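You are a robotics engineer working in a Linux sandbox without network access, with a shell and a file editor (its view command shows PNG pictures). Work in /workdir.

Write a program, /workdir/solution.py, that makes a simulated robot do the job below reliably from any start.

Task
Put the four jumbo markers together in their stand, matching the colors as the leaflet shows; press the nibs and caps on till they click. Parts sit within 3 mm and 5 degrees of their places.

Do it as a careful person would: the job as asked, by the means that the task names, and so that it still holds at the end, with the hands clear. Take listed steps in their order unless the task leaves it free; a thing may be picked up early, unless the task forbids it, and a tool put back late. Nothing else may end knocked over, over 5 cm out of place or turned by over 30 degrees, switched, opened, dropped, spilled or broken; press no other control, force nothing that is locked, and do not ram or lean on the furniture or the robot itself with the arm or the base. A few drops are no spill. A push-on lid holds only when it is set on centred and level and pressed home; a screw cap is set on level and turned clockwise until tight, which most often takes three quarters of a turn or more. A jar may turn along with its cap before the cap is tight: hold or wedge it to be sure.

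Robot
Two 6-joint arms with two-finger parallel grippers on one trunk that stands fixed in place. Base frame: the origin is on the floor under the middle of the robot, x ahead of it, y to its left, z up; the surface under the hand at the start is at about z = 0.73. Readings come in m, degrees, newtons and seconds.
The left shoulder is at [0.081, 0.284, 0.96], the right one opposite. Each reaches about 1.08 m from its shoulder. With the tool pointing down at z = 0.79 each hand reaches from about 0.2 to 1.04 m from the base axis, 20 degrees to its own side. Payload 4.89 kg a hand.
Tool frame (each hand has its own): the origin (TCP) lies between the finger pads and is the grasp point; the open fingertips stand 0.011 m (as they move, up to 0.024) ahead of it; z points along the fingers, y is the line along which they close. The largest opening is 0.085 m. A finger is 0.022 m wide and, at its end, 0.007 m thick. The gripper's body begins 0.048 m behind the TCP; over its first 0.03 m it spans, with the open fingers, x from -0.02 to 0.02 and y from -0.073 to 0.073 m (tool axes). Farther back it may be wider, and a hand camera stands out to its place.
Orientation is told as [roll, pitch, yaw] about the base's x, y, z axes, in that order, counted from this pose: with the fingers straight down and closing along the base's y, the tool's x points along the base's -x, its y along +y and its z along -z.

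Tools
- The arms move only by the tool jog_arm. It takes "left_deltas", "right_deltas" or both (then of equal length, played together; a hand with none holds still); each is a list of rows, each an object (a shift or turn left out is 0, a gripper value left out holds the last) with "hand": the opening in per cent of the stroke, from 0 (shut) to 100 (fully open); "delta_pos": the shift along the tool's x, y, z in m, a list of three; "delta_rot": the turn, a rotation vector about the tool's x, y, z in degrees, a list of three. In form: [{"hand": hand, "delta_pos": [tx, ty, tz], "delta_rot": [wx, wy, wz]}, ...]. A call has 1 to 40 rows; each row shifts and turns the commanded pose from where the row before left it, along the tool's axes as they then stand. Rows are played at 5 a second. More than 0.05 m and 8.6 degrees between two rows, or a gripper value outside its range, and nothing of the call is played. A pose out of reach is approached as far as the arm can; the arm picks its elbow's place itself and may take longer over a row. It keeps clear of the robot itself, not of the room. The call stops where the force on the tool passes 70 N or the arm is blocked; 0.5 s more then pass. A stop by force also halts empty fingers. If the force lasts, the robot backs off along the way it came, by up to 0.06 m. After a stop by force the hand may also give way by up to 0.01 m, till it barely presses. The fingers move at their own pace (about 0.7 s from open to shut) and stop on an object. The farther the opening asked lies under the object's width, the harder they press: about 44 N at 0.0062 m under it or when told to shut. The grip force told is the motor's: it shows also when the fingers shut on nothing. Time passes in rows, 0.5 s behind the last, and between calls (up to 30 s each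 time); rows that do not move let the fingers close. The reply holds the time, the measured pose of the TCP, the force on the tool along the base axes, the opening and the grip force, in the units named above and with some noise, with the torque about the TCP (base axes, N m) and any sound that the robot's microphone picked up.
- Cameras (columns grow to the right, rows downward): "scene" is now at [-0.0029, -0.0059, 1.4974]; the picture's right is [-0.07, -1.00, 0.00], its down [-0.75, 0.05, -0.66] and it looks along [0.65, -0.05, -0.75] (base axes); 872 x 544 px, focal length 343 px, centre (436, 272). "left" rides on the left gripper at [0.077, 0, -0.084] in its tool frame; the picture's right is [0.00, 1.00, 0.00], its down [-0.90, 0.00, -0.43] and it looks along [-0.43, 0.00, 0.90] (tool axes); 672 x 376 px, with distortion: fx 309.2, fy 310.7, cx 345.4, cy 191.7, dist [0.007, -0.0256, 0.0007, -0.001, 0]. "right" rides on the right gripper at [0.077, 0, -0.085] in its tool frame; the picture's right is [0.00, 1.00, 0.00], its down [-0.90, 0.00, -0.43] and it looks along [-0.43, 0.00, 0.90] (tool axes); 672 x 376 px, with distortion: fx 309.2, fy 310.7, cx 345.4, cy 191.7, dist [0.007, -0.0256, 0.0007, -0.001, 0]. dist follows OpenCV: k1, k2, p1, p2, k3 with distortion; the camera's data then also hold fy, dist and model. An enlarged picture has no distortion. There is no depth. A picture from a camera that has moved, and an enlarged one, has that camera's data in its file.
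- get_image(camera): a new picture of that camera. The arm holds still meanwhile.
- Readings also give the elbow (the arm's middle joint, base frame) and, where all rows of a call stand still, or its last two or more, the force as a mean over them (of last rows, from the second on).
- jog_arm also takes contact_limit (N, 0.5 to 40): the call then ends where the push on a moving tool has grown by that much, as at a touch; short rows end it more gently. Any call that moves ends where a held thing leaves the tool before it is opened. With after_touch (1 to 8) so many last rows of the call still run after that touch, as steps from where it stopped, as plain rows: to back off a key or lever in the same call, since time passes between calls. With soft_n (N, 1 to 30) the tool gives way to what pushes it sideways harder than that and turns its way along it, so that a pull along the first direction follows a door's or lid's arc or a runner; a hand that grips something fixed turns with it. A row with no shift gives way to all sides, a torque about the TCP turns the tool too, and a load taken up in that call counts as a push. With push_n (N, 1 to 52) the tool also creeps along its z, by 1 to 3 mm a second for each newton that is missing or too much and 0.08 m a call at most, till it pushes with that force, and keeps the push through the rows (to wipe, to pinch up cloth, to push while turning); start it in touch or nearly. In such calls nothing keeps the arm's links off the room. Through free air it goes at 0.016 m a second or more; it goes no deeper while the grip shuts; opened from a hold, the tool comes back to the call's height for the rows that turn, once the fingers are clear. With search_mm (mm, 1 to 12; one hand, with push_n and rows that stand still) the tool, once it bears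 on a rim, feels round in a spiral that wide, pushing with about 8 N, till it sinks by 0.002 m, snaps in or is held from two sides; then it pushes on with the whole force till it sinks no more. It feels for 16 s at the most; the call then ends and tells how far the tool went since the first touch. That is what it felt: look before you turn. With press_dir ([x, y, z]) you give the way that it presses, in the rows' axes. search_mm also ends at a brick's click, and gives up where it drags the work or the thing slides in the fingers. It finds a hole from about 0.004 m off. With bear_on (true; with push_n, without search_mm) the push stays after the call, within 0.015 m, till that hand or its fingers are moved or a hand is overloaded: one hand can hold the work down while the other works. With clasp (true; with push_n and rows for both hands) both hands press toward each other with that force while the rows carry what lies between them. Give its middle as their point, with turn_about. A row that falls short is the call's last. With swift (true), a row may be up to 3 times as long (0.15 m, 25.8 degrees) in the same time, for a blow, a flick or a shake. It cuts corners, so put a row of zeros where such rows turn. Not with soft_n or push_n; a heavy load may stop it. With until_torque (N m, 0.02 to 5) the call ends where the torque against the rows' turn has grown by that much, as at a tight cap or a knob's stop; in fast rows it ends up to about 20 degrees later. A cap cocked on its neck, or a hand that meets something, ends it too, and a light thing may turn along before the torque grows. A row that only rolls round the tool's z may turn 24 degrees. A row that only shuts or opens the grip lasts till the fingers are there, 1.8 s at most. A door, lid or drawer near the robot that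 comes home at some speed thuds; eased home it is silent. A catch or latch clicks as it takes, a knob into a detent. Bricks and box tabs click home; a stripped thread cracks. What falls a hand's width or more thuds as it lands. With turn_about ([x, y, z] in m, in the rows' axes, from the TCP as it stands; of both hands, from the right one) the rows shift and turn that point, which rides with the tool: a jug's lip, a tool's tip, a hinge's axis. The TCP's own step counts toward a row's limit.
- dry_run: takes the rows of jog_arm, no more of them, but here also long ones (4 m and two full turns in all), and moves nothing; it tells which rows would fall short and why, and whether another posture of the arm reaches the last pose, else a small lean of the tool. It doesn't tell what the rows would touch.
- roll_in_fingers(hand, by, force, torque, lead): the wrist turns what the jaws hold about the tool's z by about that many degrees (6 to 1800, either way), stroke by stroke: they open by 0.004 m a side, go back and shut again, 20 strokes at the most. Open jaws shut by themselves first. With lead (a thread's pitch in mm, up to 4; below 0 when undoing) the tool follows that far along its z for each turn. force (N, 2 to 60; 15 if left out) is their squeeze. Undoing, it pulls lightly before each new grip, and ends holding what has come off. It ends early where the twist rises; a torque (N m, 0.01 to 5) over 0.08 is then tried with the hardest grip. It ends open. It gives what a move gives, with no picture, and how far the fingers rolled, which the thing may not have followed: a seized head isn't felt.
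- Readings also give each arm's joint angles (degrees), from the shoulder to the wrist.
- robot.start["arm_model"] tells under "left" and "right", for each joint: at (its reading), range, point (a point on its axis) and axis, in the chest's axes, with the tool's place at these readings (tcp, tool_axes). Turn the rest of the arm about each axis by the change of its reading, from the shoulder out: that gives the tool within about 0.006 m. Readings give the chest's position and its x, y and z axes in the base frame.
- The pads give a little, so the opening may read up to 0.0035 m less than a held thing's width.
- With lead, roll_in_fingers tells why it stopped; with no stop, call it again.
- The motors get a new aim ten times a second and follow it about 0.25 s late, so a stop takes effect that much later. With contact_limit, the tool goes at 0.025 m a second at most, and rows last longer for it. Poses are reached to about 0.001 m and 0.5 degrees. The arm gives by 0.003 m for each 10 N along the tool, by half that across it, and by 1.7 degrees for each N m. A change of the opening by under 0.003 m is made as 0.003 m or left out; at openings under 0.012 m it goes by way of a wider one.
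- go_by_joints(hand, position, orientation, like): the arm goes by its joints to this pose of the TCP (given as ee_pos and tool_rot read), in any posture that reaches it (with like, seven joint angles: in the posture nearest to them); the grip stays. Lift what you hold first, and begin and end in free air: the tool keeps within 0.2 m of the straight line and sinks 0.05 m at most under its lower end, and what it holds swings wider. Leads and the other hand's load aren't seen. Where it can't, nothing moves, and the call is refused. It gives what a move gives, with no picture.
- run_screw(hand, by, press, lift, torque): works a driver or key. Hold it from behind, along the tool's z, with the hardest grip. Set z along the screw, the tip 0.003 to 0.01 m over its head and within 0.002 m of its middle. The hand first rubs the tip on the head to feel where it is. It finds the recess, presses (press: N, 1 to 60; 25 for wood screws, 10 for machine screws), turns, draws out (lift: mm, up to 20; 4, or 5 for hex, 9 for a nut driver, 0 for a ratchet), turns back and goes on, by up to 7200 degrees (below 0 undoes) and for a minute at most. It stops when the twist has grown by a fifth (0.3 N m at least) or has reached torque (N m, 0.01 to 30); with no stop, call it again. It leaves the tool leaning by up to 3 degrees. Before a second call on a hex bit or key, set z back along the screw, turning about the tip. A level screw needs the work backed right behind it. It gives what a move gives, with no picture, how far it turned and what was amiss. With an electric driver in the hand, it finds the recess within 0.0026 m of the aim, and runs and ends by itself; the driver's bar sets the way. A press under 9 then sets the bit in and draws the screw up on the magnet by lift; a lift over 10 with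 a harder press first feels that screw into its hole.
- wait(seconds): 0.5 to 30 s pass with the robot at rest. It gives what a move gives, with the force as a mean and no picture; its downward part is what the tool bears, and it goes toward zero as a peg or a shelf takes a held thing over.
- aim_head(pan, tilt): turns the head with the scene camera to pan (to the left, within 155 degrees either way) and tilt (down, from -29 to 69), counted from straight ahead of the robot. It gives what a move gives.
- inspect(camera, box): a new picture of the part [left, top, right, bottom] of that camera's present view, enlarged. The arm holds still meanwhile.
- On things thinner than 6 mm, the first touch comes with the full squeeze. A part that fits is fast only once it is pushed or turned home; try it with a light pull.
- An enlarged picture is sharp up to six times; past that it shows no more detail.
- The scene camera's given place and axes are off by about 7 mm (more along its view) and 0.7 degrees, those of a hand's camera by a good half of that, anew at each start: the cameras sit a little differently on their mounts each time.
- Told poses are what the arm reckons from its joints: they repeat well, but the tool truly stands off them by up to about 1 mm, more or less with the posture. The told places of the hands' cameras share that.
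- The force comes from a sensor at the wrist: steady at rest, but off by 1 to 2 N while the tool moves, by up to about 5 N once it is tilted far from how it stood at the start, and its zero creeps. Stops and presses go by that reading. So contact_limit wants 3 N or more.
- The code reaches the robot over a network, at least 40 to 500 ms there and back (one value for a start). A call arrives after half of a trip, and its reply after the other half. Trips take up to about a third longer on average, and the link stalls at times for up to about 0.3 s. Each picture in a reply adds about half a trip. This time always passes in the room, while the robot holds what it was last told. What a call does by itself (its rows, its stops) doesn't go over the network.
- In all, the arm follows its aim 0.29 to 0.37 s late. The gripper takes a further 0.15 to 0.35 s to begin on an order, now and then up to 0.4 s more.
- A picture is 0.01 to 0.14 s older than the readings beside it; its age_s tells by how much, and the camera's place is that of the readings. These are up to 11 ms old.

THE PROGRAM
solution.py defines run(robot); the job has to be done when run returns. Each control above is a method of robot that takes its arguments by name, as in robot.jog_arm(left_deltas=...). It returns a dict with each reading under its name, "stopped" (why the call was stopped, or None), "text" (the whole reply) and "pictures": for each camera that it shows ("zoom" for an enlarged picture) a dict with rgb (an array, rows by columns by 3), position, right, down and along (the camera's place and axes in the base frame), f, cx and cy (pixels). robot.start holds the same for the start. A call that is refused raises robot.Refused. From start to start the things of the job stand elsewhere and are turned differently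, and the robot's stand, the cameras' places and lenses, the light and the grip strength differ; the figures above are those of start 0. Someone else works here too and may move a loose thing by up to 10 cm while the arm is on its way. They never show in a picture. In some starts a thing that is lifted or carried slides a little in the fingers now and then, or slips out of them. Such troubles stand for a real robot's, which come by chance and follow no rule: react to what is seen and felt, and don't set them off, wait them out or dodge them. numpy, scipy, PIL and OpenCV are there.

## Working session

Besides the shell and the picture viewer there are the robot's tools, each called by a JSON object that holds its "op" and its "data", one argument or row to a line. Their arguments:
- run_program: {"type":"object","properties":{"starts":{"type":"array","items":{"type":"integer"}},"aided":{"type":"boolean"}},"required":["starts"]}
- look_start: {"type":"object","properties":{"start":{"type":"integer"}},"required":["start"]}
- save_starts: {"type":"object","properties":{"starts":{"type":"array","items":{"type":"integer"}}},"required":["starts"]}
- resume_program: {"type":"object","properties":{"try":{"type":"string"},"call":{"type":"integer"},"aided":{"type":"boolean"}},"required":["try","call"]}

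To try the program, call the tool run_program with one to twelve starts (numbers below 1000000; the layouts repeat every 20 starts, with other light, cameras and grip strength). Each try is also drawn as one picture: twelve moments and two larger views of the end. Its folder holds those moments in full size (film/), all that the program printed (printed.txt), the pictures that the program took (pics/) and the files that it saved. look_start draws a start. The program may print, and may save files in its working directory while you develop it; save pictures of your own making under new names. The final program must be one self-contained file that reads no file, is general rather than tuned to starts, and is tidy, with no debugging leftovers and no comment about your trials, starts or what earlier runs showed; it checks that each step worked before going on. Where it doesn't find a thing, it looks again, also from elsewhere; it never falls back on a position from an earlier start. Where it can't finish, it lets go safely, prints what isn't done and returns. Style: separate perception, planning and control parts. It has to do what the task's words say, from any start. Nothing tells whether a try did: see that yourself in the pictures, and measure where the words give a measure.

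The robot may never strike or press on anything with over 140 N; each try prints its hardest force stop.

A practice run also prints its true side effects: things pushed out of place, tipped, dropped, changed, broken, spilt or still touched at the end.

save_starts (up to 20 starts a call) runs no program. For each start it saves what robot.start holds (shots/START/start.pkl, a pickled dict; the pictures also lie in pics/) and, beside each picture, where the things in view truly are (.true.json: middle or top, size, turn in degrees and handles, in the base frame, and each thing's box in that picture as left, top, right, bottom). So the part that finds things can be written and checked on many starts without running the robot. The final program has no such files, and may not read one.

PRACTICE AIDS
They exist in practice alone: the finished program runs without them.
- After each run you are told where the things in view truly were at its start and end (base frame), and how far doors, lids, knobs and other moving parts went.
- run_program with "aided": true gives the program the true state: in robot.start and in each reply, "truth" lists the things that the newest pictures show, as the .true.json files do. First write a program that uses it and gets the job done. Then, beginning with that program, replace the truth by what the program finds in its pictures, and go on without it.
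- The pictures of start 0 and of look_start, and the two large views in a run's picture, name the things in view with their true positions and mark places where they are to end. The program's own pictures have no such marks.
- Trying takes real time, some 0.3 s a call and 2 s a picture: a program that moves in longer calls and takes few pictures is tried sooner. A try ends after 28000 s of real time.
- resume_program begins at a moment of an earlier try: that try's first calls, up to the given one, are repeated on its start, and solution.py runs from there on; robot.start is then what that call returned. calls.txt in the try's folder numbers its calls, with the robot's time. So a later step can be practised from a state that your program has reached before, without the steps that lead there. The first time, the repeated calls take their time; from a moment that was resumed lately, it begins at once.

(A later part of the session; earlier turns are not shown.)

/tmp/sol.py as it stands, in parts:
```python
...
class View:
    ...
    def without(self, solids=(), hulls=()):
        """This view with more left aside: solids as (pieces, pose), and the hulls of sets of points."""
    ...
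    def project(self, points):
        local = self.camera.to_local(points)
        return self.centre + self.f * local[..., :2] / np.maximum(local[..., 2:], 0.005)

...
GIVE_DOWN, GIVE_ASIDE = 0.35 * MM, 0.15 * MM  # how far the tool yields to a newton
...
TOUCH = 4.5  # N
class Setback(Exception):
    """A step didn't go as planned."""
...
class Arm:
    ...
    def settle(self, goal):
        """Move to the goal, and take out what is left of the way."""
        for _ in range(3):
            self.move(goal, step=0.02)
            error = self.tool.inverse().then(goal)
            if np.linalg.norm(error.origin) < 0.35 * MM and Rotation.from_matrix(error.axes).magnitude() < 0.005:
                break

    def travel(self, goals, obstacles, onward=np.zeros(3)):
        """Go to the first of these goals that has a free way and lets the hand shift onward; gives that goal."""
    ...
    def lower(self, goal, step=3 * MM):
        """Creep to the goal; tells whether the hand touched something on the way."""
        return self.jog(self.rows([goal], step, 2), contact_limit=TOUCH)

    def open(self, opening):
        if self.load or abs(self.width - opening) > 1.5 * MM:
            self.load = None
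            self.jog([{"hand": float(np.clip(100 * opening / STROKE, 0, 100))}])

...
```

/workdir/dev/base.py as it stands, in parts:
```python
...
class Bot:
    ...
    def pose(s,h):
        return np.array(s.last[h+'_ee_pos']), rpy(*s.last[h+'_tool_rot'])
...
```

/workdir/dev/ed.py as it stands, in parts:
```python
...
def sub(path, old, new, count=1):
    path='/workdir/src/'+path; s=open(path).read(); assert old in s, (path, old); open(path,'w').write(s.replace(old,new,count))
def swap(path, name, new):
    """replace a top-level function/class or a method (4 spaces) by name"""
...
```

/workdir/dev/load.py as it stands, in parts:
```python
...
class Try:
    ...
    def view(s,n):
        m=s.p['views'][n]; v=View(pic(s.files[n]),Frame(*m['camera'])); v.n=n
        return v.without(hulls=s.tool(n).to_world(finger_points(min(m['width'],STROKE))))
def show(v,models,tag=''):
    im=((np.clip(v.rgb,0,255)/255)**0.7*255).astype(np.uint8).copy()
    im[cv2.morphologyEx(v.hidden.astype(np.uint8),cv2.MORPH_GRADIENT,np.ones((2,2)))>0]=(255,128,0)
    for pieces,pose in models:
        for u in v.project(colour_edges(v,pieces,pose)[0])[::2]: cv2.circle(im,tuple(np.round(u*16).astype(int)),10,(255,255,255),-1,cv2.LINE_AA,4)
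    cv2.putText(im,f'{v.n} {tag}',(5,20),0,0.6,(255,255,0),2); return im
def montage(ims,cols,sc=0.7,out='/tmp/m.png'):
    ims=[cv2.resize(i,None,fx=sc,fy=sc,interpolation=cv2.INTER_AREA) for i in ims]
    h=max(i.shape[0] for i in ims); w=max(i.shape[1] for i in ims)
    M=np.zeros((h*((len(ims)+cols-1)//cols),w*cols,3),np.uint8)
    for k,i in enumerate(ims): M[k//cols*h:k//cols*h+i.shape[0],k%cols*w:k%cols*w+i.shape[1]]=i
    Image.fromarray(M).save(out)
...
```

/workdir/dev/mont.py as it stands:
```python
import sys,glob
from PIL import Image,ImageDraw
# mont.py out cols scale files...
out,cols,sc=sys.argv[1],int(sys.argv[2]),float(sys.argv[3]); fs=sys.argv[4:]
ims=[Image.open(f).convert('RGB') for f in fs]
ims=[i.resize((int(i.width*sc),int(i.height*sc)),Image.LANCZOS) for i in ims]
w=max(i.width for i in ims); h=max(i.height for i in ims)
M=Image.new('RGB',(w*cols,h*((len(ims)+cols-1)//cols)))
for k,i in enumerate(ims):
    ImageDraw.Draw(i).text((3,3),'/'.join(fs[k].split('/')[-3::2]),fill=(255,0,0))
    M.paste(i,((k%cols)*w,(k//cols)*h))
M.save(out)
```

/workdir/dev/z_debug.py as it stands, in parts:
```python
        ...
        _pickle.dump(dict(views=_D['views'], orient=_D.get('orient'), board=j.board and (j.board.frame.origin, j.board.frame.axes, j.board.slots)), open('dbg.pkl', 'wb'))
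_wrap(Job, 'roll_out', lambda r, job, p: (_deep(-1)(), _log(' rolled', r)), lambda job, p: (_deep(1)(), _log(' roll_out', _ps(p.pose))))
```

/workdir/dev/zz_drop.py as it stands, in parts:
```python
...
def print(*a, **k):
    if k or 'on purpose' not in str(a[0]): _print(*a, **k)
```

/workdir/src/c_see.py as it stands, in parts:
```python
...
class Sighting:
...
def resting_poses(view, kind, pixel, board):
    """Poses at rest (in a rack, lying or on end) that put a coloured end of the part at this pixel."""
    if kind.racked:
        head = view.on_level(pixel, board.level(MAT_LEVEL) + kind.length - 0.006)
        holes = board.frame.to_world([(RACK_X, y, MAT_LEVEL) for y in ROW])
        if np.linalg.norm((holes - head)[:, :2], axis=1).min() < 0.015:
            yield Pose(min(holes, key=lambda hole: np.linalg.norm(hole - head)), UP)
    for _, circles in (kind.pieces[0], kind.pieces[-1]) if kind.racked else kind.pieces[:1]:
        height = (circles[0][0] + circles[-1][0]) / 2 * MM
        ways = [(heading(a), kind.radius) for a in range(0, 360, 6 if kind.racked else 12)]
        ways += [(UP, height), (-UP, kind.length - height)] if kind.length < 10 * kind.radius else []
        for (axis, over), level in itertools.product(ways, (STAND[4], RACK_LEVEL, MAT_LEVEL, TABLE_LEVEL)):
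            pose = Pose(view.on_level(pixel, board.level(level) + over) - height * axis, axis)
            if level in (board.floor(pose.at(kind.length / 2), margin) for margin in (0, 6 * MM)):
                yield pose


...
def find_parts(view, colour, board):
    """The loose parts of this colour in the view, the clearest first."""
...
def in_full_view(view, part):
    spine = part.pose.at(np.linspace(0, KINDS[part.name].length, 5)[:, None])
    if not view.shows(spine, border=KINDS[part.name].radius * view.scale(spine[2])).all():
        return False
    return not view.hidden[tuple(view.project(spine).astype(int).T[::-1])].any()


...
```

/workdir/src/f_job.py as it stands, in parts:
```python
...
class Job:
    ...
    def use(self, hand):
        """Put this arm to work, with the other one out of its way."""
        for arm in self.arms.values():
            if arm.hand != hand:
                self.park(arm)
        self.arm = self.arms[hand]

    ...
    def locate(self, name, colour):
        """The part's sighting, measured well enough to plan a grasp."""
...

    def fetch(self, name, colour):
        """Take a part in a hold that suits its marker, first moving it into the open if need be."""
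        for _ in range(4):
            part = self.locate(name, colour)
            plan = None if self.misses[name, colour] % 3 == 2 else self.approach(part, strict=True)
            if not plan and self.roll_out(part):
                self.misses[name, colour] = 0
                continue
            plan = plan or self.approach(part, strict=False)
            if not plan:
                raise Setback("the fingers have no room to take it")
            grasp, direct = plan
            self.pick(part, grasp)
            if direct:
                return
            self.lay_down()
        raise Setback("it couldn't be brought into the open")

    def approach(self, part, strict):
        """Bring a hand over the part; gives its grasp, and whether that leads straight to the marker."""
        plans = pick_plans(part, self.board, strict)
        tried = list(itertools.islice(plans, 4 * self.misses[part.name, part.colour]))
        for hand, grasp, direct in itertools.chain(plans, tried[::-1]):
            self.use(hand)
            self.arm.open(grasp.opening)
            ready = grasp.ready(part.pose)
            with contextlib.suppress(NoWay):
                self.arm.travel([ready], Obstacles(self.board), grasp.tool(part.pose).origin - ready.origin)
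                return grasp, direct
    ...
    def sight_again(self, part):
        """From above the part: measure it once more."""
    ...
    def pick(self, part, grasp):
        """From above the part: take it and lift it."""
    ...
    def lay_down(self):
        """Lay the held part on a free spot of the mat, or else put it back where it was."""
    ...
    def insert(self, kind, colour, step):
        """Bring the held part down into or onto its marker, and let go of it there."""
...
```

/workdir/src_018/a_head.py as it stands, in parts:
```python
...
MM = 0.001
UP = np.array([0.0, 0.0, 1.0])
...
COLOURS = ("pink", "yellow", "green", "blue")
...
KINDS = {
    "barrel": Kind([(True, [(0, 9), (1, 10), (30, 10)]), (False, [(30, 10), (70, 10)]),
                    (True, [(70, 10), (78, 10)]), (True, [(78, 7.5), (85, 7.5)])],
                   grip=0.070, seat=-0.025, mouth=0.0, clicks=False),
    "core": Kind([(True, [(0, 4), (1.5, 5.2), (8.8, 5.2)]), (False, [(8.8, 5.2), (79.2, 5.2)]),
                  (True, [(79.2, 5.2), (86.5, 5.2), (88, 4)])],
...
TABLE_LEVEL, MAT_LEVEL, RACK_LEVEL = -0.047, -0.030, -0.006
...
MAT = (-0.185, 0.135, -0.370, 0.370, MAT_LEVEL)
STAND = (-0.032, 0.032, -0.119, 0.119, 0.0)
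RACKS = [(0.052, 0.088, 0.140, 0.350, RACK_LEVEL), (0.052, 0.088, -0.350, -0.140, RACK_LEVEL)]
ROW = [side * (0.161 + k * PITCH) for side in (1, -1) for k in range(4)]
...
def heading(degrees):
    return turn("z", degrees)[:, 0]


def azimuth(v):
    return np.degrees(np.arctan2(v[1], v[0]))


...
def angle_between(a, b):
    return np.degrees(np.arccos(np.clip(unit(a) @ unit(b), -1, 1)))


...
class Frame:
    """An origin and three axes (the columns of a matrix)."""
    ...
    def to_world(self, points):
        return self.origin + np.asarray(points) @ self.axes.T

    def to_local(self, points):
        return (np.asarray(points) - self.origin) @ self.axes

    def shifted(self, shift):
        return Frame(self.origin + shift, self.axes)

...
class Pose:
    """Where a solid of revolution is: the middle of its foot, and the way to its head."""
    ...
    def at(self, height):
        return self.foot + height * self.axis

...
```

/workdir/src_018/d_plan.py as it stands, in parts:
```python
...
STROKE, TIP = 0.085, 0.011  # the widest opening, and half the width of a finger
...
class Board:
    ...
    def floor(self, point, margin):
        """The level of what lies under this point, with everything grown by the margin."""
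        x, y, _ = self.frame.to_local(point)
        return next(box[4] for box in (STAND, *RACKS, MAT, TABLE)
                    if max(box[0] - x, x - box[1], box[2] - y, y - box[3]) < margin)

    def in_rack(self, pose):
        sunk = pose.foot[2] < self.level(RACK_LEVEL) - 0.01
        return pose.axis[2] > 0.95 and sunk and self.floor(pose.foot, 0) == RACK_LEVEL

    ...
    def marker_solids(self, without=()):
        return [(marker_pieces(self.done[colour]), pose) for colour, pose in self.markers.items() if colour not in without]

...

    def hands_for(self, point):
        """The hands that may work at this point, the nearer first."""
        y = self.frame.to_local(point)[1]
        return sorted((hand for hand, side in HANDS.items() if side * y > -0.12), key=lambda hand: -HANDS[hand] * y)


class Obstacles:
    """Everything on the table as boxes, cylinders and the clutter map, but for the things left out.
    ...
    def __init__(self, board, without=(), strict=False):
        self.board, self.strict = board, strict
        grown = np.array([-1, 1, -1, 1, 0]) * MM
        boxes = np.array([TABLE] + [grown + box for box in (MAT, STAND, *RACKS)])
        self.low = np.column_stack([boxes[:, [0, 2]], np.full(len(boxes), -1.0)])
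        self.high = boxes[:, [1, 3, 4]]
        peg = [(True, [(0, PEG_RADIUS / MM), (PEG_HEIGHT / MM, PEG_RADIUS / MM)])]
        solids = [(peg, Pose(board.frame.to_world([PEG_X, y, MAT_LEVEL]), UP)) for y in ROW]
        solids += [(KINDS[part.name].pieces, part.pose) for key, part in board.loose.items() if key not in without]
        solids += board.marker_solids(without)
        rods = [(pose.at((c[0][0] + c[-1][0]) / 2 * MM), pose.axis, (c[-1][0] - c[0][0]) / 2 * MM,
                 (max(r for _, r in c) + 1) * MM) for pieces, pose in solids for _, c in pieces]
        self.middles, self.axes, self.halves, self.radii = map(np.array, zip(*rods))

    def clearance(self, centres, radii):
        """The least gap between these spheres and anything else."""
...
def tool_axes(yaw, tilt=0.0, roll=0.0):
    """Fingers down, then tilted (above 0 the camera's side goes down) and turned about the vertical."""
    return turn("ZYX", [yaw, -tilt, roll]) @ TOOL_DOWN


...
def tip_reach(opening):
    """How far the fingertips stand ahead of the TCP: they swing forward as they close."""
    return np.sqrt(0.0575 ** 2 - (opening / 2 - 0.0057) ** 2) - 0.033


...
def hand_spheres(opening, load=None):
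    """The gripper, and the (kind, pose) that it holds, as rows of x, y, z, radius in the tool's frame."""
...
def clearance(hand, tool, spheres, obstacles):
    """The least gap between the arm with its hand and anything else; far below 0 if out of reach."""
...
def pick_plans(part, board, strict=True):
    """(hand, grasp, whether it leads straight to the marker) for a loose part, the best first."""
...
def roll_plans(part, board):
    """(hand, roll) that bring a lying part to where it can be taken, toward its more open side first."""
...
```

{"op": "run_program", "data": {
  "starts": [247,243],
  "aided": true
}}

```text
start 247: the program ran to its end; ended at 1155 s after 777 calls; force stops 0; side effects: none; picture: runs/019_start247/film.png
truly, at the start (base frame, m): pink jumbo barrel middle [0.685, 0.328, 0.789], turned -90.0 degrees; pink ink core middle [0.685, -0.274, 0.791], turned -90.0 degrees; yellow jumbo barrel middle [0.685, 0.216, 0.789], turned -90.0 degrees; yellow ink core middle [0.685, -0.106, 0.791], turned -90.0 degrees; green jumbo barrel middle [0.685, 0.384, 0.789], turned -90.0 degrees; green ink core middle [0.685, -0.218, 0.791], turned -90.0 degrees; blue jumbo barrel middle [0.685, 0.272, 0.789], turned -90.0 degrees; blue ink core middle [0.685, -0.162, 0.791], turned -90.0 degrees; pink jumbo nib middle [0.644, 0.377, 0.757], turned 88.0 degrees; pink jumbo cap middle [0.514, 0.179, 0.757], turned 159.0 degrees; yellow jumbo nib middle [0.469, 0.352, 0.757], turned 7.0 degrees; yellow jumbo cap middle [0.494, -0.269, 0.757], turned -56.0 degrees; green jumbo nib middle [0.538, 0.463, 0.74], turned 119.0 degrees; green jumbo cap middle [0.622, -0.235, 0.757], turned 72.0 degrees; blue jumbo nib middle [0.533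, 0.286, 0.757], turned 40.0 degrees; blue jumbo cap middle [0.701, -0.371, 0.74], turned 113.0 degrees
truly, at the end (base frame, m): pink jumbo barrel middle [0.614, 0.138, 0.794], turned 14.0 degrees; pink ink core middle [0.614, 0.139, 0.804], turned 148.0 degrees; yellow jumbo barrel middle [0.614, 0.083, 0.794], turned -90.0 degrees; yellow ink core middle [0.656, -0.066, 0.752], turned 174.0 degrees; green jumbo barrel middle [0.614, 0.026, 0.794], turned 16.0 degrees; green ink core middle [0.614, 0.026, 0.804], turned -90.0 degrees; blue jumbo barrel middle [0.615, -0.029, 0.794], turned -90.0 degrees; blue ink core middle [0.615, -0.029, 0.804], turned -91.0 degrees; pink jumbo nib middle [0.646, 0.377, 0.757], turned -2.0 degrees; pink jumbo cap middle [0.514, 0.181, 0.757], turned 70.0 degrees; yellow jumbo nib middle [0.469, 0.351, 0.757], turned -83.0 degrees; yellow jumbo cap middle [0.495, -0.268, 0.757], turned 32.0 degrees; green jumbo nib middle [0.538, 0.463, 0.74], turned 119.0 degrees; green jumbo cap middle [0.624, -0.235, 0.757], turned -16.0 degrees; blue jumbo nib middle [0.534, 0.285, 0.757], turned -49.0 degrees; blue jumbo cap middle [0.701, -0.371, 0.74], turned 113.0 degrees
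yellow core: the fingers have no room to take it
yellow core: the fingers have no room to take it
yellow core: the fingers have no room to take it
yellow core: the fingers have no room to take it
Not done: yellow core, pink nib, yellow nib, green nib, blue nib, pink cap, yellow cap, green cap, blue cap.

start 243: the program ran to its end; ended at 992 s after 667 calls; force stops 0; side effects: none; picture: runs/019_start243/film.png
truly, at the start (base frame, m): pink jumbo barrel middle [0.535, 0.278, 0.789], turned -90.0 degrees; pink ink core middle [0.535, -0.324, 0.791], turned -90.0 degrees; yellow jumbo barrel middle [0.535, 0.166, 0.789], turned -90.0 degrees; yellow ink core middle [0.535, -0.156, 0.791], turned -90.0 degrees; green jumbo barrel middle [0.535, 0.334, 0.789], turned -90.0 degrees; green ink core middle [0.535, -0.268, 0.791], turned -90.0 degrees; blue jumbo barrel middle [0.535, 0.222, 0.789], turned -90.0 degrees; blue ink core middle [0.535, -0.212, 0.791], turned -90.0 degrees; pink jumbo nib middle [0.367, 0.24, 0.757], turned 99.0 degrees; pink jumbo cap middle [0.39, 0.113, 0.757], turned 139.0 degrees; yellow jumbo nib middle [0.463, -0.156, 0.757], turned 86.0 degrees; yellow jumbo cap middle [0.583, -0.231, 0.757], turned -113.0 degrees; green jumbo nib middle [0.576, 0.318, 0.757], turned -88.0 degrees; green jumbo cap middle [0.498, -0.354, 0.757], turned -44.0 degrees; blue jumbo nib middle [0.419, 0.436, 0.74], turned 34.0 degrees; blue jumbo cap middle [0.488, -0.397, 0.74], turned 123.0 degrees
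truly, at the end (base frame, m): pink jumbo barrel middle [0.464, 0.089, 0.794], turned -91.0 degrees; yellow jumbo barrel middle [0.464, 0.033, 0.794], turned -90.0 degrees; yellow ink core middle [0.464, 0.032, 0.804], turned -89.0 degrees; green jumbo barrel middle [0.464, -0.023, 0.794], turned -91.0 degrees; green ink core middle [0.464, -0.023, 0.804], turned -90.0 degrees; blue jumbo barrel middle [0.464, -0.079, 0.794], turned -89.0 degrees; blue ink core middle [0.429, -0.022, 0.791], turned -87.0 degrees; pink jumbo nib middle [0.369, 0.24, 0.757], turned 10.0 degrees; pink jumbo cap middle [0.391, 0.114, 0.757], turned 51.0 degrees; yellow jumbo nib middle [0.465, -0.156, 0.757], turned -4.0 degrees; yellow jumbo cap middle [0.584, -0.232, 0.757], turned -24.0 degrees; green jumbo nib middle [0.578, 0.318, 0.757], turned 1.0 degrees; green jumbo cap middle [0.499, -0.352, 0.757], turned 45.0 degrees; blue jumbo nib middle [0.419, 0.436, 0.74], turned 34.0 degrees; blue jumbo cap middle [0.488, -0.397, 0.74], turned 123.0 degrees
green barrel: the arm has no free way there
blue barrel: the arm has no free way there
blue core: the arm has no free way there
pink core: the fingers have no room to take it
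blue core: it isn't where it was seen before
pink core: the fingers have no room to take it
blue core: it isn't where it was seen before
pink core: the fingers have no room to take it
blue core: the arm has no free way there
Not done: pink core, blue core, pink nib, yellow nib, green nib, blue nib, pink cap, yellow cap, green cap, blue cap.
```

```bash
cd /workdir; for s in 247 243; do echo "--- $s"; grep "MESS\|SETBACK\|roll_out\|rolled\|orient" runs/019_start$s/log.txt | grep -v "on purpose" | tr -s ' ' | cut -c1-125; done
```

```text
--- 247
 66.3 #50 MESS barrel pink drop 0.036 0.089
 135.0 #102 MESS barrel green drop -0.007 0.103
 203.2 #156 orient pink barrel [ 54.4 86. -19.2] az 4 lean 89.8 0.91 err [-0.7 -0.4 -0.4] tilt 90 
 249.8 #183 orient pink barrel [-133. 41.1 -19.6] az -89 lean 90.0 0.85 err [ 0.6 0.3 -0.9] tilt 90 
 278.1 #199 MESS barrel pink matside -0.08 -0.382
 303.0 #217 orient green barrel [-46.9 153.3 -19.5] az 50 lean 89.8 0.88 err [-0.5 -1. -0.7] tilt 90 
 329.0 #232 MESS barrel green matnear -0.197 0.19
 365.2 #259 orient pink barrel [-116.1 -382.2 -36.4] az -0 lean 89.8 0.77 err [ 0.9 -0.5 -0.7] tilt 90 
 365.2 #259 roll_out [-116.1 -382.2 -36.4] az -0 lean 89.8
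 400.9 #278 rolled True
 413.0 #285 orient pink barrel [-115.7 -394.6 -36.4] az 0 lean 89.9 0.90 err [ 0.3 0.2 -0.7] tilt 90 
 454.9 #312 orient pink barrel [-166.6 -219.3 -19.2] az 0 lean 90.0 0.89 err [ 0.7 0.4 -0.6] tilt 90 
 522.0 #363 orient green barrel [-196.6 230.5 -36. ] az -91 lean 89.8 0.87 err [ 0.4 -0.5 -0.2] tilt 90 
 522.0 #363 roll_out [-196.6 230.5 -36. ] az -91 lean 89.8
 557.1 #382 rolled True
 566.8 #389 orient green barrel [-207.3 231.1 -35.7] az -91 lean 90.1 0.82 err [-0.2 -0. -0.1] tilt 90 
 566.8 #389 roll_out [-207.3 231.1 -35.7] az -91 lean 90.1
 587.6 #401 rolled True
 597.7 #408 orient green barrel [-212.2 231.3 -35.8] az -91 lean 90.3 0.74 err [-0. 0.2 -0.4] tilt 90 
 670.9 #459 MESS core pink drop 0.003 -0.178
 692.0 #474 MESS core yellow drop 0.065 -0.095
 800.9 #556 orient pink core [ -0.1 -156.3 -23.9] az -162 lean 90.1 0.96 err [ 0.7 0.1 -0.3] tilt 90 
 853.8 #584 orient pink core [ -81.1 -220.2 -24. ] az -180 lean 90.1 0.98 err [ 0.6 0.5 -0.5] tilt 90 
 880.6 #599 MESS core pink matnear -0.192 -0.131
 901.4 #615 orient yellow core [ 46.1 -77.7 -24.2] az -96 lean 90.1 0.99 err [ 0.7 -0. -0.7] tilt 90 
 901.4 #615 roll_out [ 46.1 -77.7 -24.2] az -96 lean 90.1
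 901.4 #615 rolled False
 901.4 #615 SETBACK the fingers have no room to take it
 926.2 #634 orient pink core [-193.9 -172.1 -41.1] az 90 lean 90.0 0.94 err [-0.1 0.3 -0.5] tilt 90 
 926.2 #634 roll_out [-193.9 -172.1 -41.1] az 90 lean 90.0
 987.4 #666 rolled True
1000.7 #673 orient pink core [-205.7 -84. -41. ] az -90 lean 90.0 1.00 err [ 0.4 0.4 -0.4] tilt 90 
1000.7 #673 roll_out [-205.7 -84. -41. ] az -90 lean 90.0
1032.7 #692 rolled True
1042.2 #699 orient pink core [-211.9 -171.6 -41.3] az 90 lean 89.9 0.99 err [-0.2 0.8 -0.7] tilt 90 
1102.9 #742 orient yellow core [ 36.4 -165.1 -24.1] az 84 lean 89.9 0.99 err [ 0.6 0. -0.4] tilt 90 
1102.9 #742 roll_out [ 36.4 -165.1 -24.1] az 84 lean 89.9
1102.9 #742 rolled False
1102.9 #742 SETBACK the fingers have no room to take it
1124.4 #758 orient yellow core [ 36.6 -165.4 -23.8] az 84 lean 90.1 0.96 err [ 0.7 -0.2 -0.3] tilt 90 
1124.4 #758 roll_out [ 36.6 -165.4 -23.8] az 84 lean 90.1
1124.4 #758 rolled False
1124.4 #758 SETBACK the fingers have no room to take it
1146.6 #774 orient yellow core [ 46.1 -77.8 -24.2] az -96 lean 90.0 0.98 err [ 0.7 -0.2 -0.5] tilt 90 
1146.6 #774 roll_out [ 46.1 -77.8 -24.2] az -96 lean 90.0
1146.6 #774 rolled False
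1146.6 #774 SETBACK the fingers have no room to take it
--- 243
 176.2 #122 MESS barrel green drop 0.043 0.061
 196.6 #135 MESS barrel blue drop 0.054 0.147
 283.7 #195 orient green barrel [ 41.1 60.6 -29.7] az -81 lean 0.4 0.76 err [-0.1 -0.2 0. ] tilt 0 
 343.1 #232 orient blue barrel [ 56.7 148.3 -7.5] az 117 lean 0.1 0.91 err [-0.3 -0.2 0.2] tilt 0 
 457.3 #306 orient green barrel [ 39.4 58.9 -29.7] az -10 lean 0.3 0.78 err [-0.7 -0.6 -0. ] tilt 0 
 525.0 #355 orient blue barrel [ 56.5 149.5 -7.7] az -156 lean 0.1 0.89 err [ 0.5 -0.1 -0. ] tilt 0 
 603.8 #406 MESS core pink drop -0.021 -0.02
 728.5 #485 MESS core blue drop -0.029 -0.026
 755.4 #504 orient pink core [-115.4 -43.8 -23.9] az -83 lean 90.2 0.96 err [ 0.3 -0.5 0.2] tilt 90 
 781.6 #519 MESS core pink rackfar 0.095 -0.24
 847.2 #567 orient pink core [ 94.2 -286.1 -24. ] az 90 lean 89.8 1.00 err [0.2 0.3 0.3] tilt 90 
 847.2 #567 roll_out [ 94.2 -286.1 -24. ] az 90 lean 89.8
 847.2 #567 rolled False
 847.2 #567 SETBACK the fingers have no room to take it
 868.0 #580 orient blue core [-28.4 -16.3 5.2] az -61 lean 89.9 0.00 err [ 28.8 -27.9 -9.6] tilt 0 
 868.0 #580 SETBACK it isn't where it was seen before
 910.5 #612 orient pink core [ 94.5 -198.2 -24.2] az -90 lean 90.2 1.00 err [ 0.4 0.1 -0.1] tilt 90 
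 910.5 #612 roll_out [ 94.5 -198.2 -24.2] az -90 lean 90.2
 910.5 #612 rolled False
 910.5 #612 SETBACK the fingers have no room to take it
 932.1 #625 orient blue core [-25. -16.6 5.2] az -65 lean 90.0 0.00 err [ 29. -29.9 -9.6] tilt 0 
 932.1 #625 SETBACK it isn't where it was seen before
 974.4 #657 orient pink core [ 94.4 -286.2 -24.2] az 90 lean 89.8 1.00 err [0.3 0.1 0.1] tilt 90 
 974.4 #657 roll_out [ 94.4 -286.2 -24.2] az 90 lean 89.8
 974.4 #657 rolled False
 974.4 #657 SETBACK the fingers have no room to take it
```

```bash
cd /workdir; cat > /tmp/e.py <<'EOF'
import sys; sys.path.insert(0,'/workdir/dev')
from ed import *
sub('a_head.py','''STAND = (-0.032, 0.032, -0.119, 0.119, 0.0)
''','''STAND = (-0.026, 0.026, -0.112, 0.112, 0.0)
STOPS = (-0.032, 0.032, -0.119, 0.119, MAT_LEVEL + 0.012)
''')
sub('d_plan.py','for box in (MAT, STAND, *RACKS)])','for box in (MAT, STAND, STOPS, *RACKS)])')
EOF
python /tmp/e.py; cat > dev/t28.py <<'EOF'
from load import *
def test(tr,name,col,foot,az,done):
    T=Try(tr); b=T.board; b.done.update(done)
    p=Sighting(name,col,Pose(b.frame.to_world(np.array(foot)*MM),heading(az)),1); b.loose[name,col]=p
    t=time.time()
    print(tr,'strict',next(pick_plans(p,b),None) is not None,'lenient',next(pick_plans(p,b,False),None) is not None,[(h,r.side,round(r.distance,3),r.yaw) for h,r in itertools.islice(roll_plans(p,b),3)],round(time.time()-t,1))
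    return T,b,p
test('runs/019_start247','core','yellow',(46.1,-77.7,-24.2),-96,dict(pink=2,green=2,blue=2,yellow=1))
T,b,p=test('runs/019_start243','core','pink',(94.2,-286.1,-24),90,dict(pink=1,green=2,blue=1,yellow=2))
for d in (8,16,24,32):
    q=Sighting('core','pink',Pose(p.pose.foot+[d*MM,0,0],p.pose.axis),1); print(d,next(pick_plans(q,b),None) is not None,next(pick_plans(q,b,False),None) is not None)
H=T.heights; print(np.array([[min(9,int(H[i,j]*100+.99)) for j in range(45,100,1)] for i in range(28,44)]).astype(str).tolist().__repr__().replace("', '",'').replace("'], ['",'\n'))
EOF
python dev/t28.py; ls runs/019_start243/o_0[56]*
```

```text
runs/019_start247 strict False lenient False [] 1.0
runs/019_start243 strict False lenient False [('right', -1, np.float64(0.022), -90), ('right', -1, np.float64(0.026), -90), ('right', -1, np.float64(0.03), -90)] 1.3
8 False False
16 False False
24 True True
32 True True
[['0000000000000000000000000000000000000000000000000000000
0000000000000000000000000000000000000000000000000000000
0000000000000000000000000000000000000000000000000000000
0000000000000000000000000000000000000000000000000000000
0000000000000000000000000000000000000000000000000000000
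0000000000000000000000000000000000000000000000000000000
0000000000000000000000000000000000000000000000000000000
0000000000000000000000000000000000000000000000000000000
0000000000000000000000000000000000000000000000000000000
0000000000000000000000000000000000000000000000000000000
0000000000000000000000000000000011111111111111111111111
0000000000000000000111111111111133333333333333333333333
0000000000000000000333333333333355555555555555555555555
0000000000000000000555555555555577777777777777777777777
0000000000000000001777777777777799999999999999999999999
0000000000000000003999999999999999999999999999999999999']]
runs/019_start243/o_0501_orient.jpg
runs/019_start243/o_0501_seen.jpg
runs/019_start243/o_0504_orient.jpg
runs/019_start243/o_0504_seen.jpg
runs/019_start243/o_0508_ready.jpg
runs/019_start243/o_0526_seating.jpg
runs/019_start243/o_0529_seating.jpg
runs/019_start243/o_0532_seen.jpg
runs/019_start243/o_0535_seen.jpg
runs/019_start243/o_0539_seating.jpg
runs/019_start243/o_0542_seating.jpg
runs/019_start243/o_0545_seen.jpg
runs/019_start243/o_0548_seen.jpg
runs/019_start243/o_0553_seen.jpg
runs/019_start243/o_0556_seen.jpg
runs/019_start243/o_0561_seen.jpg
runs/019_start243/o_0564_orient.jpg
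runs/019_start243/o_0564_seen.jpg
runs/019_start243/o_0567_orient.jpg
runs/019_start243/o_0567_seen.jpg
runs/019_start243/o_0571_seating.jpg
runs/019_start243/o_0574_seating.jpg
runs/019_start243/o_0577_orient.jpg
runs/019_start243/o_0577_seen.jpg
runs/019_start243/o_0580_orient.jpg
runs/019_start243/o_0580_seen.jpg
runs/019_start243/o_0584_seating.jpg
runs/019_start243/o_0587_seating.jpg
runs/019_start243/o_0590_seen.jpg
runs/019_start243/o_0593_seen.jpg
runs/019_start243/o_0598_seen.jpg
runs/019_start243/o_0601_seen.jpg
runs/019_start243/o_0606_seen.jpg
runs/019_start243/o_0609_orient.jpg
runs/019_start243/o_0609_seen.jpg
runs/019_start243/o_0612_orient.jpg
runs/019_start243/o_0612_seen.jpg
runs/019_start243/o_0616_seating.jpg
runs/019_start243/o_0619_seating.jpg
runs/019_start243/o_0622_orient.jpg
runs/019_start243/o_0622_seen.jpg
runs/019_start243/o_0625_orient.jpg
runs/019_start243/o_0625_seen.jpg
runs/019_start243/o_0629_seating.jpg
runs/019_start243/o_0632_seating.jpg
runs/019_start243/o_0635_seen.jpg
runs/019_start243/o_0638_seen.jpg
runs/019_start243/o_0643_seen.jpg
runs/019_start243/o_0646_seen.jpg
runs/019_start243/o_0651_seen.jpg
runs/019_start243/o_0654_orient.jpg
runs/019_start243/o_0654_seen.jpg
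runs/019_start243/o_0657_orient.jpg
runs/019_start243/o_0657_seen.jpg
runs/019_start243/o_0661_seating.jpg
runs/019_start243/o_0664_seating.jpg
```

```bash
cd /workdir; cat > dev/t29.py <<'EOF'
from load import *
T=Try('runs/019_start247'); b=T.board; ims=[]
for n in (sorted(T.p['views'])[0],sorted(T.p['views'])[3],612,615):
    v=T.view(n); im=show(v,[])
    for x in (-0.032,0.032):
        for y in np.arange(-0.12,0.121,0.02):
            u=v.project(b.frame.to_world([x,y,MAT_LEVEL+0.01])); cv2.circle(im,tuple(np.round(u).astype(int)),2,(255,0,0),-1)
    ims.append(im)
montage(ims,2,0.9)
EOF
python dev/t29.py
```

```text
(no output)
```

View /tmp/m.png

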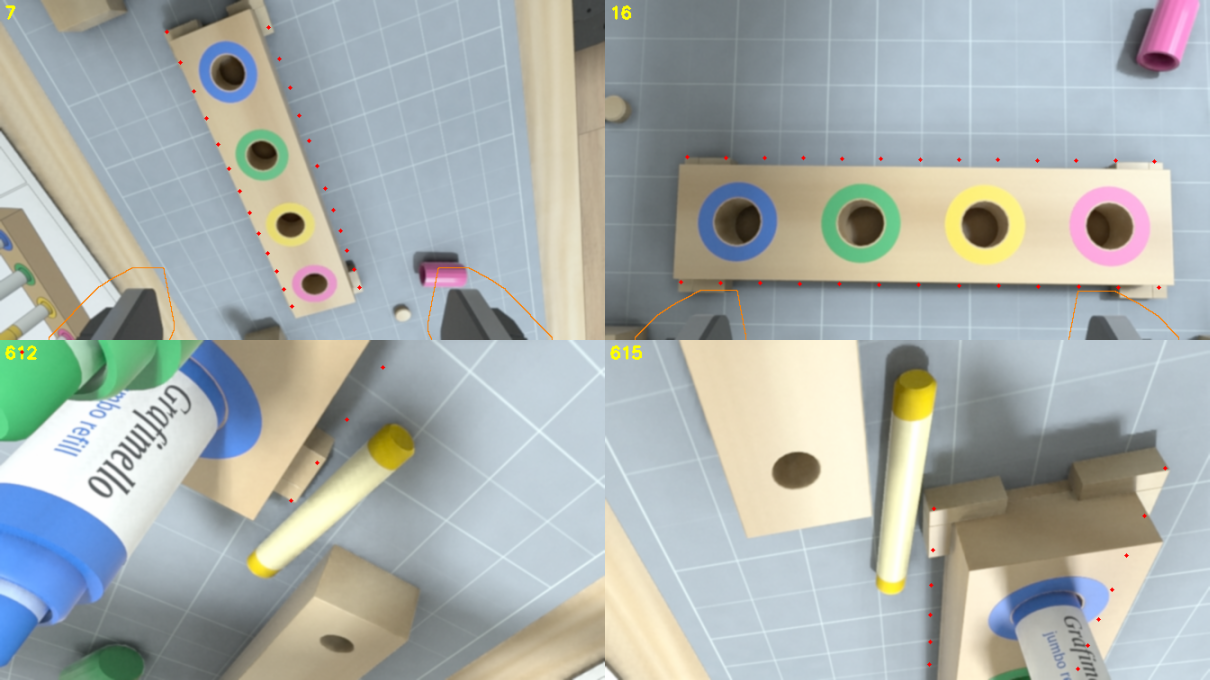

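```bash
cd /workdir; cat > /tmp/e.py <<'EOF'
import sys; sys.path.insert(0,'/workdir/dev')
from ed import *
sub('a_head.py','''STOPS = (-0.032, 0.032, -0.119, 0.119, MAT_LEVEL + 0.012)
''','''STOPS = [(-0.033, 0.033, 0.096, 0.120, MAT_LEVEL + 0.011), (-0.033, 0.033, -0.120, -0.096, MAT_LEVEL + 0.011)]
''')
sub('d_plan.py','STAND, STOPS, *RACKS','STAND, *STOPS, *RACKS')
sub('c_see.py','''        ways = [(heading(a), kind.radius) for a in range(0, 360, 6 if kind.racked else 12)]
        ways += [(UP, height), (-UP, kind.length - height)] if kind.length < 10 * kind.radius else []
''','''        ways = [(heading(a), kind.radius) for a in range(0, 360, 6 if kind.racked else 12)]
        ways += [(UP, height), (-UP, kind.length - height)]
''')
swap('d_plan.py','Roll','''class Nudge:
    """Moving a lying part with the fingertips bearing on its top: rolling it aside, or dragging it along."""
    kind: Kind
    side: int  # its open side: 1 to the left of its axis, -1 to the right
    aside: float = 0.0
    along: float = 0.0

    @property
    def opening(self):
        return max(np.ptp(self.kind.widest) - 0.035, 0)

    def way(self, pose):
        return heading(azimuth(pose.axis) + 90 * self.side)

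    def result(self, pose):
        return Pose(pose.foot + self.aside * self.way(pose) + self.along * heading(azimuth(pose.axis)), pose.axis)

    def strokes(self, pose, yaw):
        """(tool, shift) for each stroke. A rolling part goes half as far as the tips, and makes room for them."""
        way, axes, gone = self.way(pose), tool_axes(azimuth(pose.axis) + yaw), 0.0
        top = pose.at(np.mean(self.kind.widest)) + (self.kind.radius + tip_reach(self.opening)) * UP
        while gone < self.aside + MM:
            behind = min(self.kind.radius + gone, 2 * TIP) - 1.5 * MM
            tool = Frame(top + (gone + TIP - behind) * way, axes)
            advance = min(behind - 1.5 * MM, self.aside + 2 * MM - gone)
            yield tool, self.result(pose).foot - pose.foot if self.along else 2 * advance * way
            gone += advance''')
swap('d_plan.py','roll_plans','''def nudge_plans(part, board):
    """(hand, nudge, yaw) that bring a lying part to where it can be taken: rolls first, then drags."""
    kind, pose, key = KINDS[part.name], part.pose, (part.name, part.colour)
    heights, left = np.linspace(*kind.widest, 9)[:, None], heading(azimuth(pose.axis) + 90)
    strict, obstacles = Obstacles(board, [key], strict=True), Obstacles(board, [key])
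    sides = sorted((1, -1), key=lambda side: -strict.clearance(pose.at(heights) + 0.01 * (side * left + UP), np.zeros(9)))

    def is_unhindered(nudge):
        spine = nudge.result(pose).at(heights)
        same_floor = board.floor(spine[4], -5 * MM) == board.floor(pose.at(heights[4]), 0)
        return same_floor and obstacles.clearance(spine, np.zeros(9)) > kind.radius - 3 * MM

    rolls = [[Nudge(kind, side, aside=d) for d in np.arange(0.004, 0.033, 0.004)] for side in sides]
    drags = [[Nudge(kind, sides[0], along=sign * d) for d in np.arange(0.02, 0.3, 0.02)] for sign in (1, -1)]
    free = [nudge for series in rolls + drags for nudge in itertools.takewhile(is_unhindered, series)]
    for nudge in sorted(free, key=lambda nudge: abs(nudge.along)) if abs(pose.axis[2]) < 0.1 else ():
        spheres, ways = hand_spheres(nudge.opening), []
        for hand, yaw in itertools.product(board.hands_for(pose.foot), (90, -90)):
            tools = [tool.shifted(share * shift) for tool, shift in nudge.strokes(pose, yaw) for share in np.linspace(0, 1, 9)]
            if all(clearance(hand, tool, spheres, obstacles) > -2 * MM for tool in tools):
                ways.append((hand, nudge, yaw))
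        if ways and next(pick_plans(Sighting(*key, nudge.result(pose), 0), board), None):
            yield from ways''')
sub('d_plan.py','''    def hands_for(self, point):''','''    def neighbours(self, part):
        """The other parts that lie close beside this one, the nearest first."""
        def spine(sighting):
            return sighting.pose.at(np.linspace(0, KINDS[sighting.name].length, 8)[:, None])
        gaps = {key: np.linalg.norm(spine(other)[:, None] - spine(part), axis=2).min()
                for key, other in self.loose.items() if other is not part and not self.in_rack(other.pose)}
        return [key for key in sorted(gaps, key=gaps.get) if gaps[key] < 0.05]

    def hands_for(self, point):''')
swap('f_job.py','fetch','''    def fetch(self, name, colour):
        """Take a part in a hold that suits its marker, first getting it into the open if need be."""
        for _ in range(5):
            part = self.locate(name, colour)
            plan = None if self.misses[name, colour] % 3 == 2 else self.approach(part, strict=True)
            if not plan and self.nudge(part):
                self.misses[name, colour] = 0
                continue
            grasp, direct = plan or self.approach(part, strict=False) or (None, False)
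            if grasp is None:
                self.make_room(part)
                continue
            self.pick(part, grasp)
            if direct:
                return
            self.lay_down()
        raise Setback("it couldn't be brought into the open")

    def make_room(self, part):
        """Take away a part that lies close beside this one."""
        for key in self.board.neighbours(part):
            other = self.locate(*key)
            plan = self.approach(other, strict=False)
            if plan:
                self.pick(other, plan[0])
                self.lay_down()
                return
        raise Setback("the fingers have no room to take it")''')
swap('f_job.py','roll_out','''    def nudge(self, part):
        """Roll or drag a part away from what it lies against; tells whether there was a way to do so."""
        for hand, nudge, yaw in nudge_plans(part, self.board):
            self.use(hand)
            arm, (tool, _) = self.arm, next(nudge.strokes(part.pose, yaw))
            try:
                arm.travel([tool.shifted(0.05 * UP)], Obstacles(self.board), -0.05 * UP)
            except NoWay:
                continue
            arm.open(nudge.opening)
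            part = self.sight_again(part)
            for tool, shift in nudge.strokes(part.pose, yaw):
                arm.settle(tool.shifted(5 * MM * UP))
                if not arm.lower(tool.shifted(-3 * MM * UP), MM) or arm.tool.origin[2] > tool.origin[2] + 2 * MM:
                    break
                arm.shift(-TOUCH * GIVE_DOWN * UP)
                arm.shift(shift, 5 * MM if nudge.along else 2 * MM, contact_limit=3 * TOUCH)
                arm.shift(7 * MM * UP, MM)
            else:
                part.pose = nudge.result(part.pose)
            arm.shift(0.05 * UP)
            return True
        return False''')
EOF
python /tmp/e.py; sed -i "s/_wrap(Job, 'roll_out'/_wrap(Job, 'make_room', None, lambda job, p: _log(' make_room', job.board.neighbours(p)))\n_wrap(Job, 'nudge'/" dev/z_debug.py
cat > dev/t28.py <<'EOF'
from load import *
def test(tr,name,col,foot,az,done={}):
    T=Try(tr); b=T.board; b.done.update(done)
    p=Sighting(name,col,Pose(b.frame.to_world(np.array(foot)*MM),heading(az)),1); b.loose[name,col]=p
    t=time.time()
    print(tr[5:],name,foot,'strict',next(pick_plans(p,b),None) is not None,'lenient',next(pick_plans(p,b,False),None) is not None,[(h,r.side,float(round(r.aside,3)),float(round(r.along,3)),y) for h,r,y in itertools.islice(nudge_plans(p,b),1)],round(time.time()-t,1))
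    return T,b,p
test('runs/019_start247','core','yellow',(46.1,-77.7,-24.2),-96,dict(pink=2,green=2,blue=2,yellow=1))
test('runs/019_start243','core','pink',(94.2,-286.1,-24),90,dict(pink=1,green=2,blue=1,yellow=2))
test('runs/018_start241','barrel','pink',(150.9,-62,-37),92)
for tr in ('runs/018_start241','runs/019_start247','runs/016_start237'):
  for n,r in (('barrel',10),('core',5.2)):
    test(tr,n,'pink',(135+r,-40,-47+r),90,dict(pink=1,green=2,blue=1,yellow=2))
EOF
python dev/t28.py
cat > dev/t30.py <<'EOF'
from load import *
import re
# re-detect in survey views and compare with the logged detections
for tr,lim in (('016_start220',60),('016_start225',60),('016_start234',60),('016_start229',60),('016_start236',60),('019_start243',0)):
    T=Try('runs/'+tr); b=T.board
    for l in open(T.d+'/log.txt'):
        m=re.match(r' *([\d.]+) #\d+ +seen (\d+) (.*)',l)
        if not m: continue
        n=int(m[2])
        if not (float(m[1])<lim or (lim==0 and n in (545,548,553,556,561,577,580,590,593))): continue
        if lim==0: b.done.update(pink=1,green=2,blue=1,yellow=2)
        v=T.view(n); c=v.without(b.marker_solids())
        ps=[p for col in (COLOURS if lim else ['blue']) for p in find_parts(c,col,b) if in_full_view(v,p)]
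        old=set(x.split()[0] for x in m[3].split(';') if x.strip() and (lim or x.strip()[0]=='b')); new={p.colour[0]+p.name[:2] for p in ps}
        print(tr,n,'lost',old-new or '','new',new-old or '',[(p.colour[0]+p.name[:2],round(float(p.share),2),(b.frame.to_local(p.pose.foot)*1000).round().tolist(),round(angle_between(p.pose.axis,UP))) for p in ps if KINDS[p.name].racked and not b.in_rack(p.pose)])
EOF
python dev/t30.py
```

```text
019_start247 core (46.1, -77.7, -24.2) strict False lenient False [] 0.6
019_start243 core (94.2, -286.1, -24) strict False lenient False [('right', -1, 0.02, 0.0, -90)] 1.5
018_start241 barrel (150.9, -62, -37) strict False lenient False [('right', -1, 0.0, -0.28, -90)] 18.0
018_start241 barrel (145, -40, -37) strict False lenient False [] 21.5
018_start241 core (140.2, -40, -41.8) strict False lenient False [] 11.6
019_start247 barrel (145, -40, -37) strict False lenient False [('right', -1, 0.02, 0.0, -90)] 5.3
019_start247 core (140.2, -40, -41.8) strict False lenient False [('right', -1, 0.024, 0.0, -90)] 3.1
016_start237 barrel (145, -40, -37) strict False lenient False [('right', -1, 0.024, 0.0, -90)] 6.3
016_start237 core (140.2, -40, -41.8) strict False lenient False [('right', -1, 0.024, 0.0, -90)] 3.7
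016_start220 21 lost  new  []
016_start220 41 lost  new  []
016_start225 21 lost  new  []
016_start234 21 lost  new  []
016_start234 38 lost  new  []
016_start229 21 lost  new  []
016_start229 38 lost  new  []
016_start236 21 lost  new  []
016_start236 38 lost  new  []
019_start243 545 lost  new  []
019_start243 548 lost  new  [('bco', 1.0, [22.0, -91.0, 5.0], 90)]
019_start243 553 lost  new {'bco'} [('bco', 0.95, [-35.0, -29.0, 58.0], 180)]
019_start243 556 lost  new  []
019_start243 561 lost  new  []
019_start243 577 lost  new  []
019_start243 580 lost  new  []
019_start243 590 lost  new  []
019_start243 593 lost  new  [('bco', 1.0, [-25.0, -17.0, 5.0], 90)]
```

```bash
cd /workdir; python dev/mont.py /tmp/m.png 3 0.7 runs/019_start243/o_0{548,553,577,580,593,545}_seen.jpg
```

```text
(no output)
```

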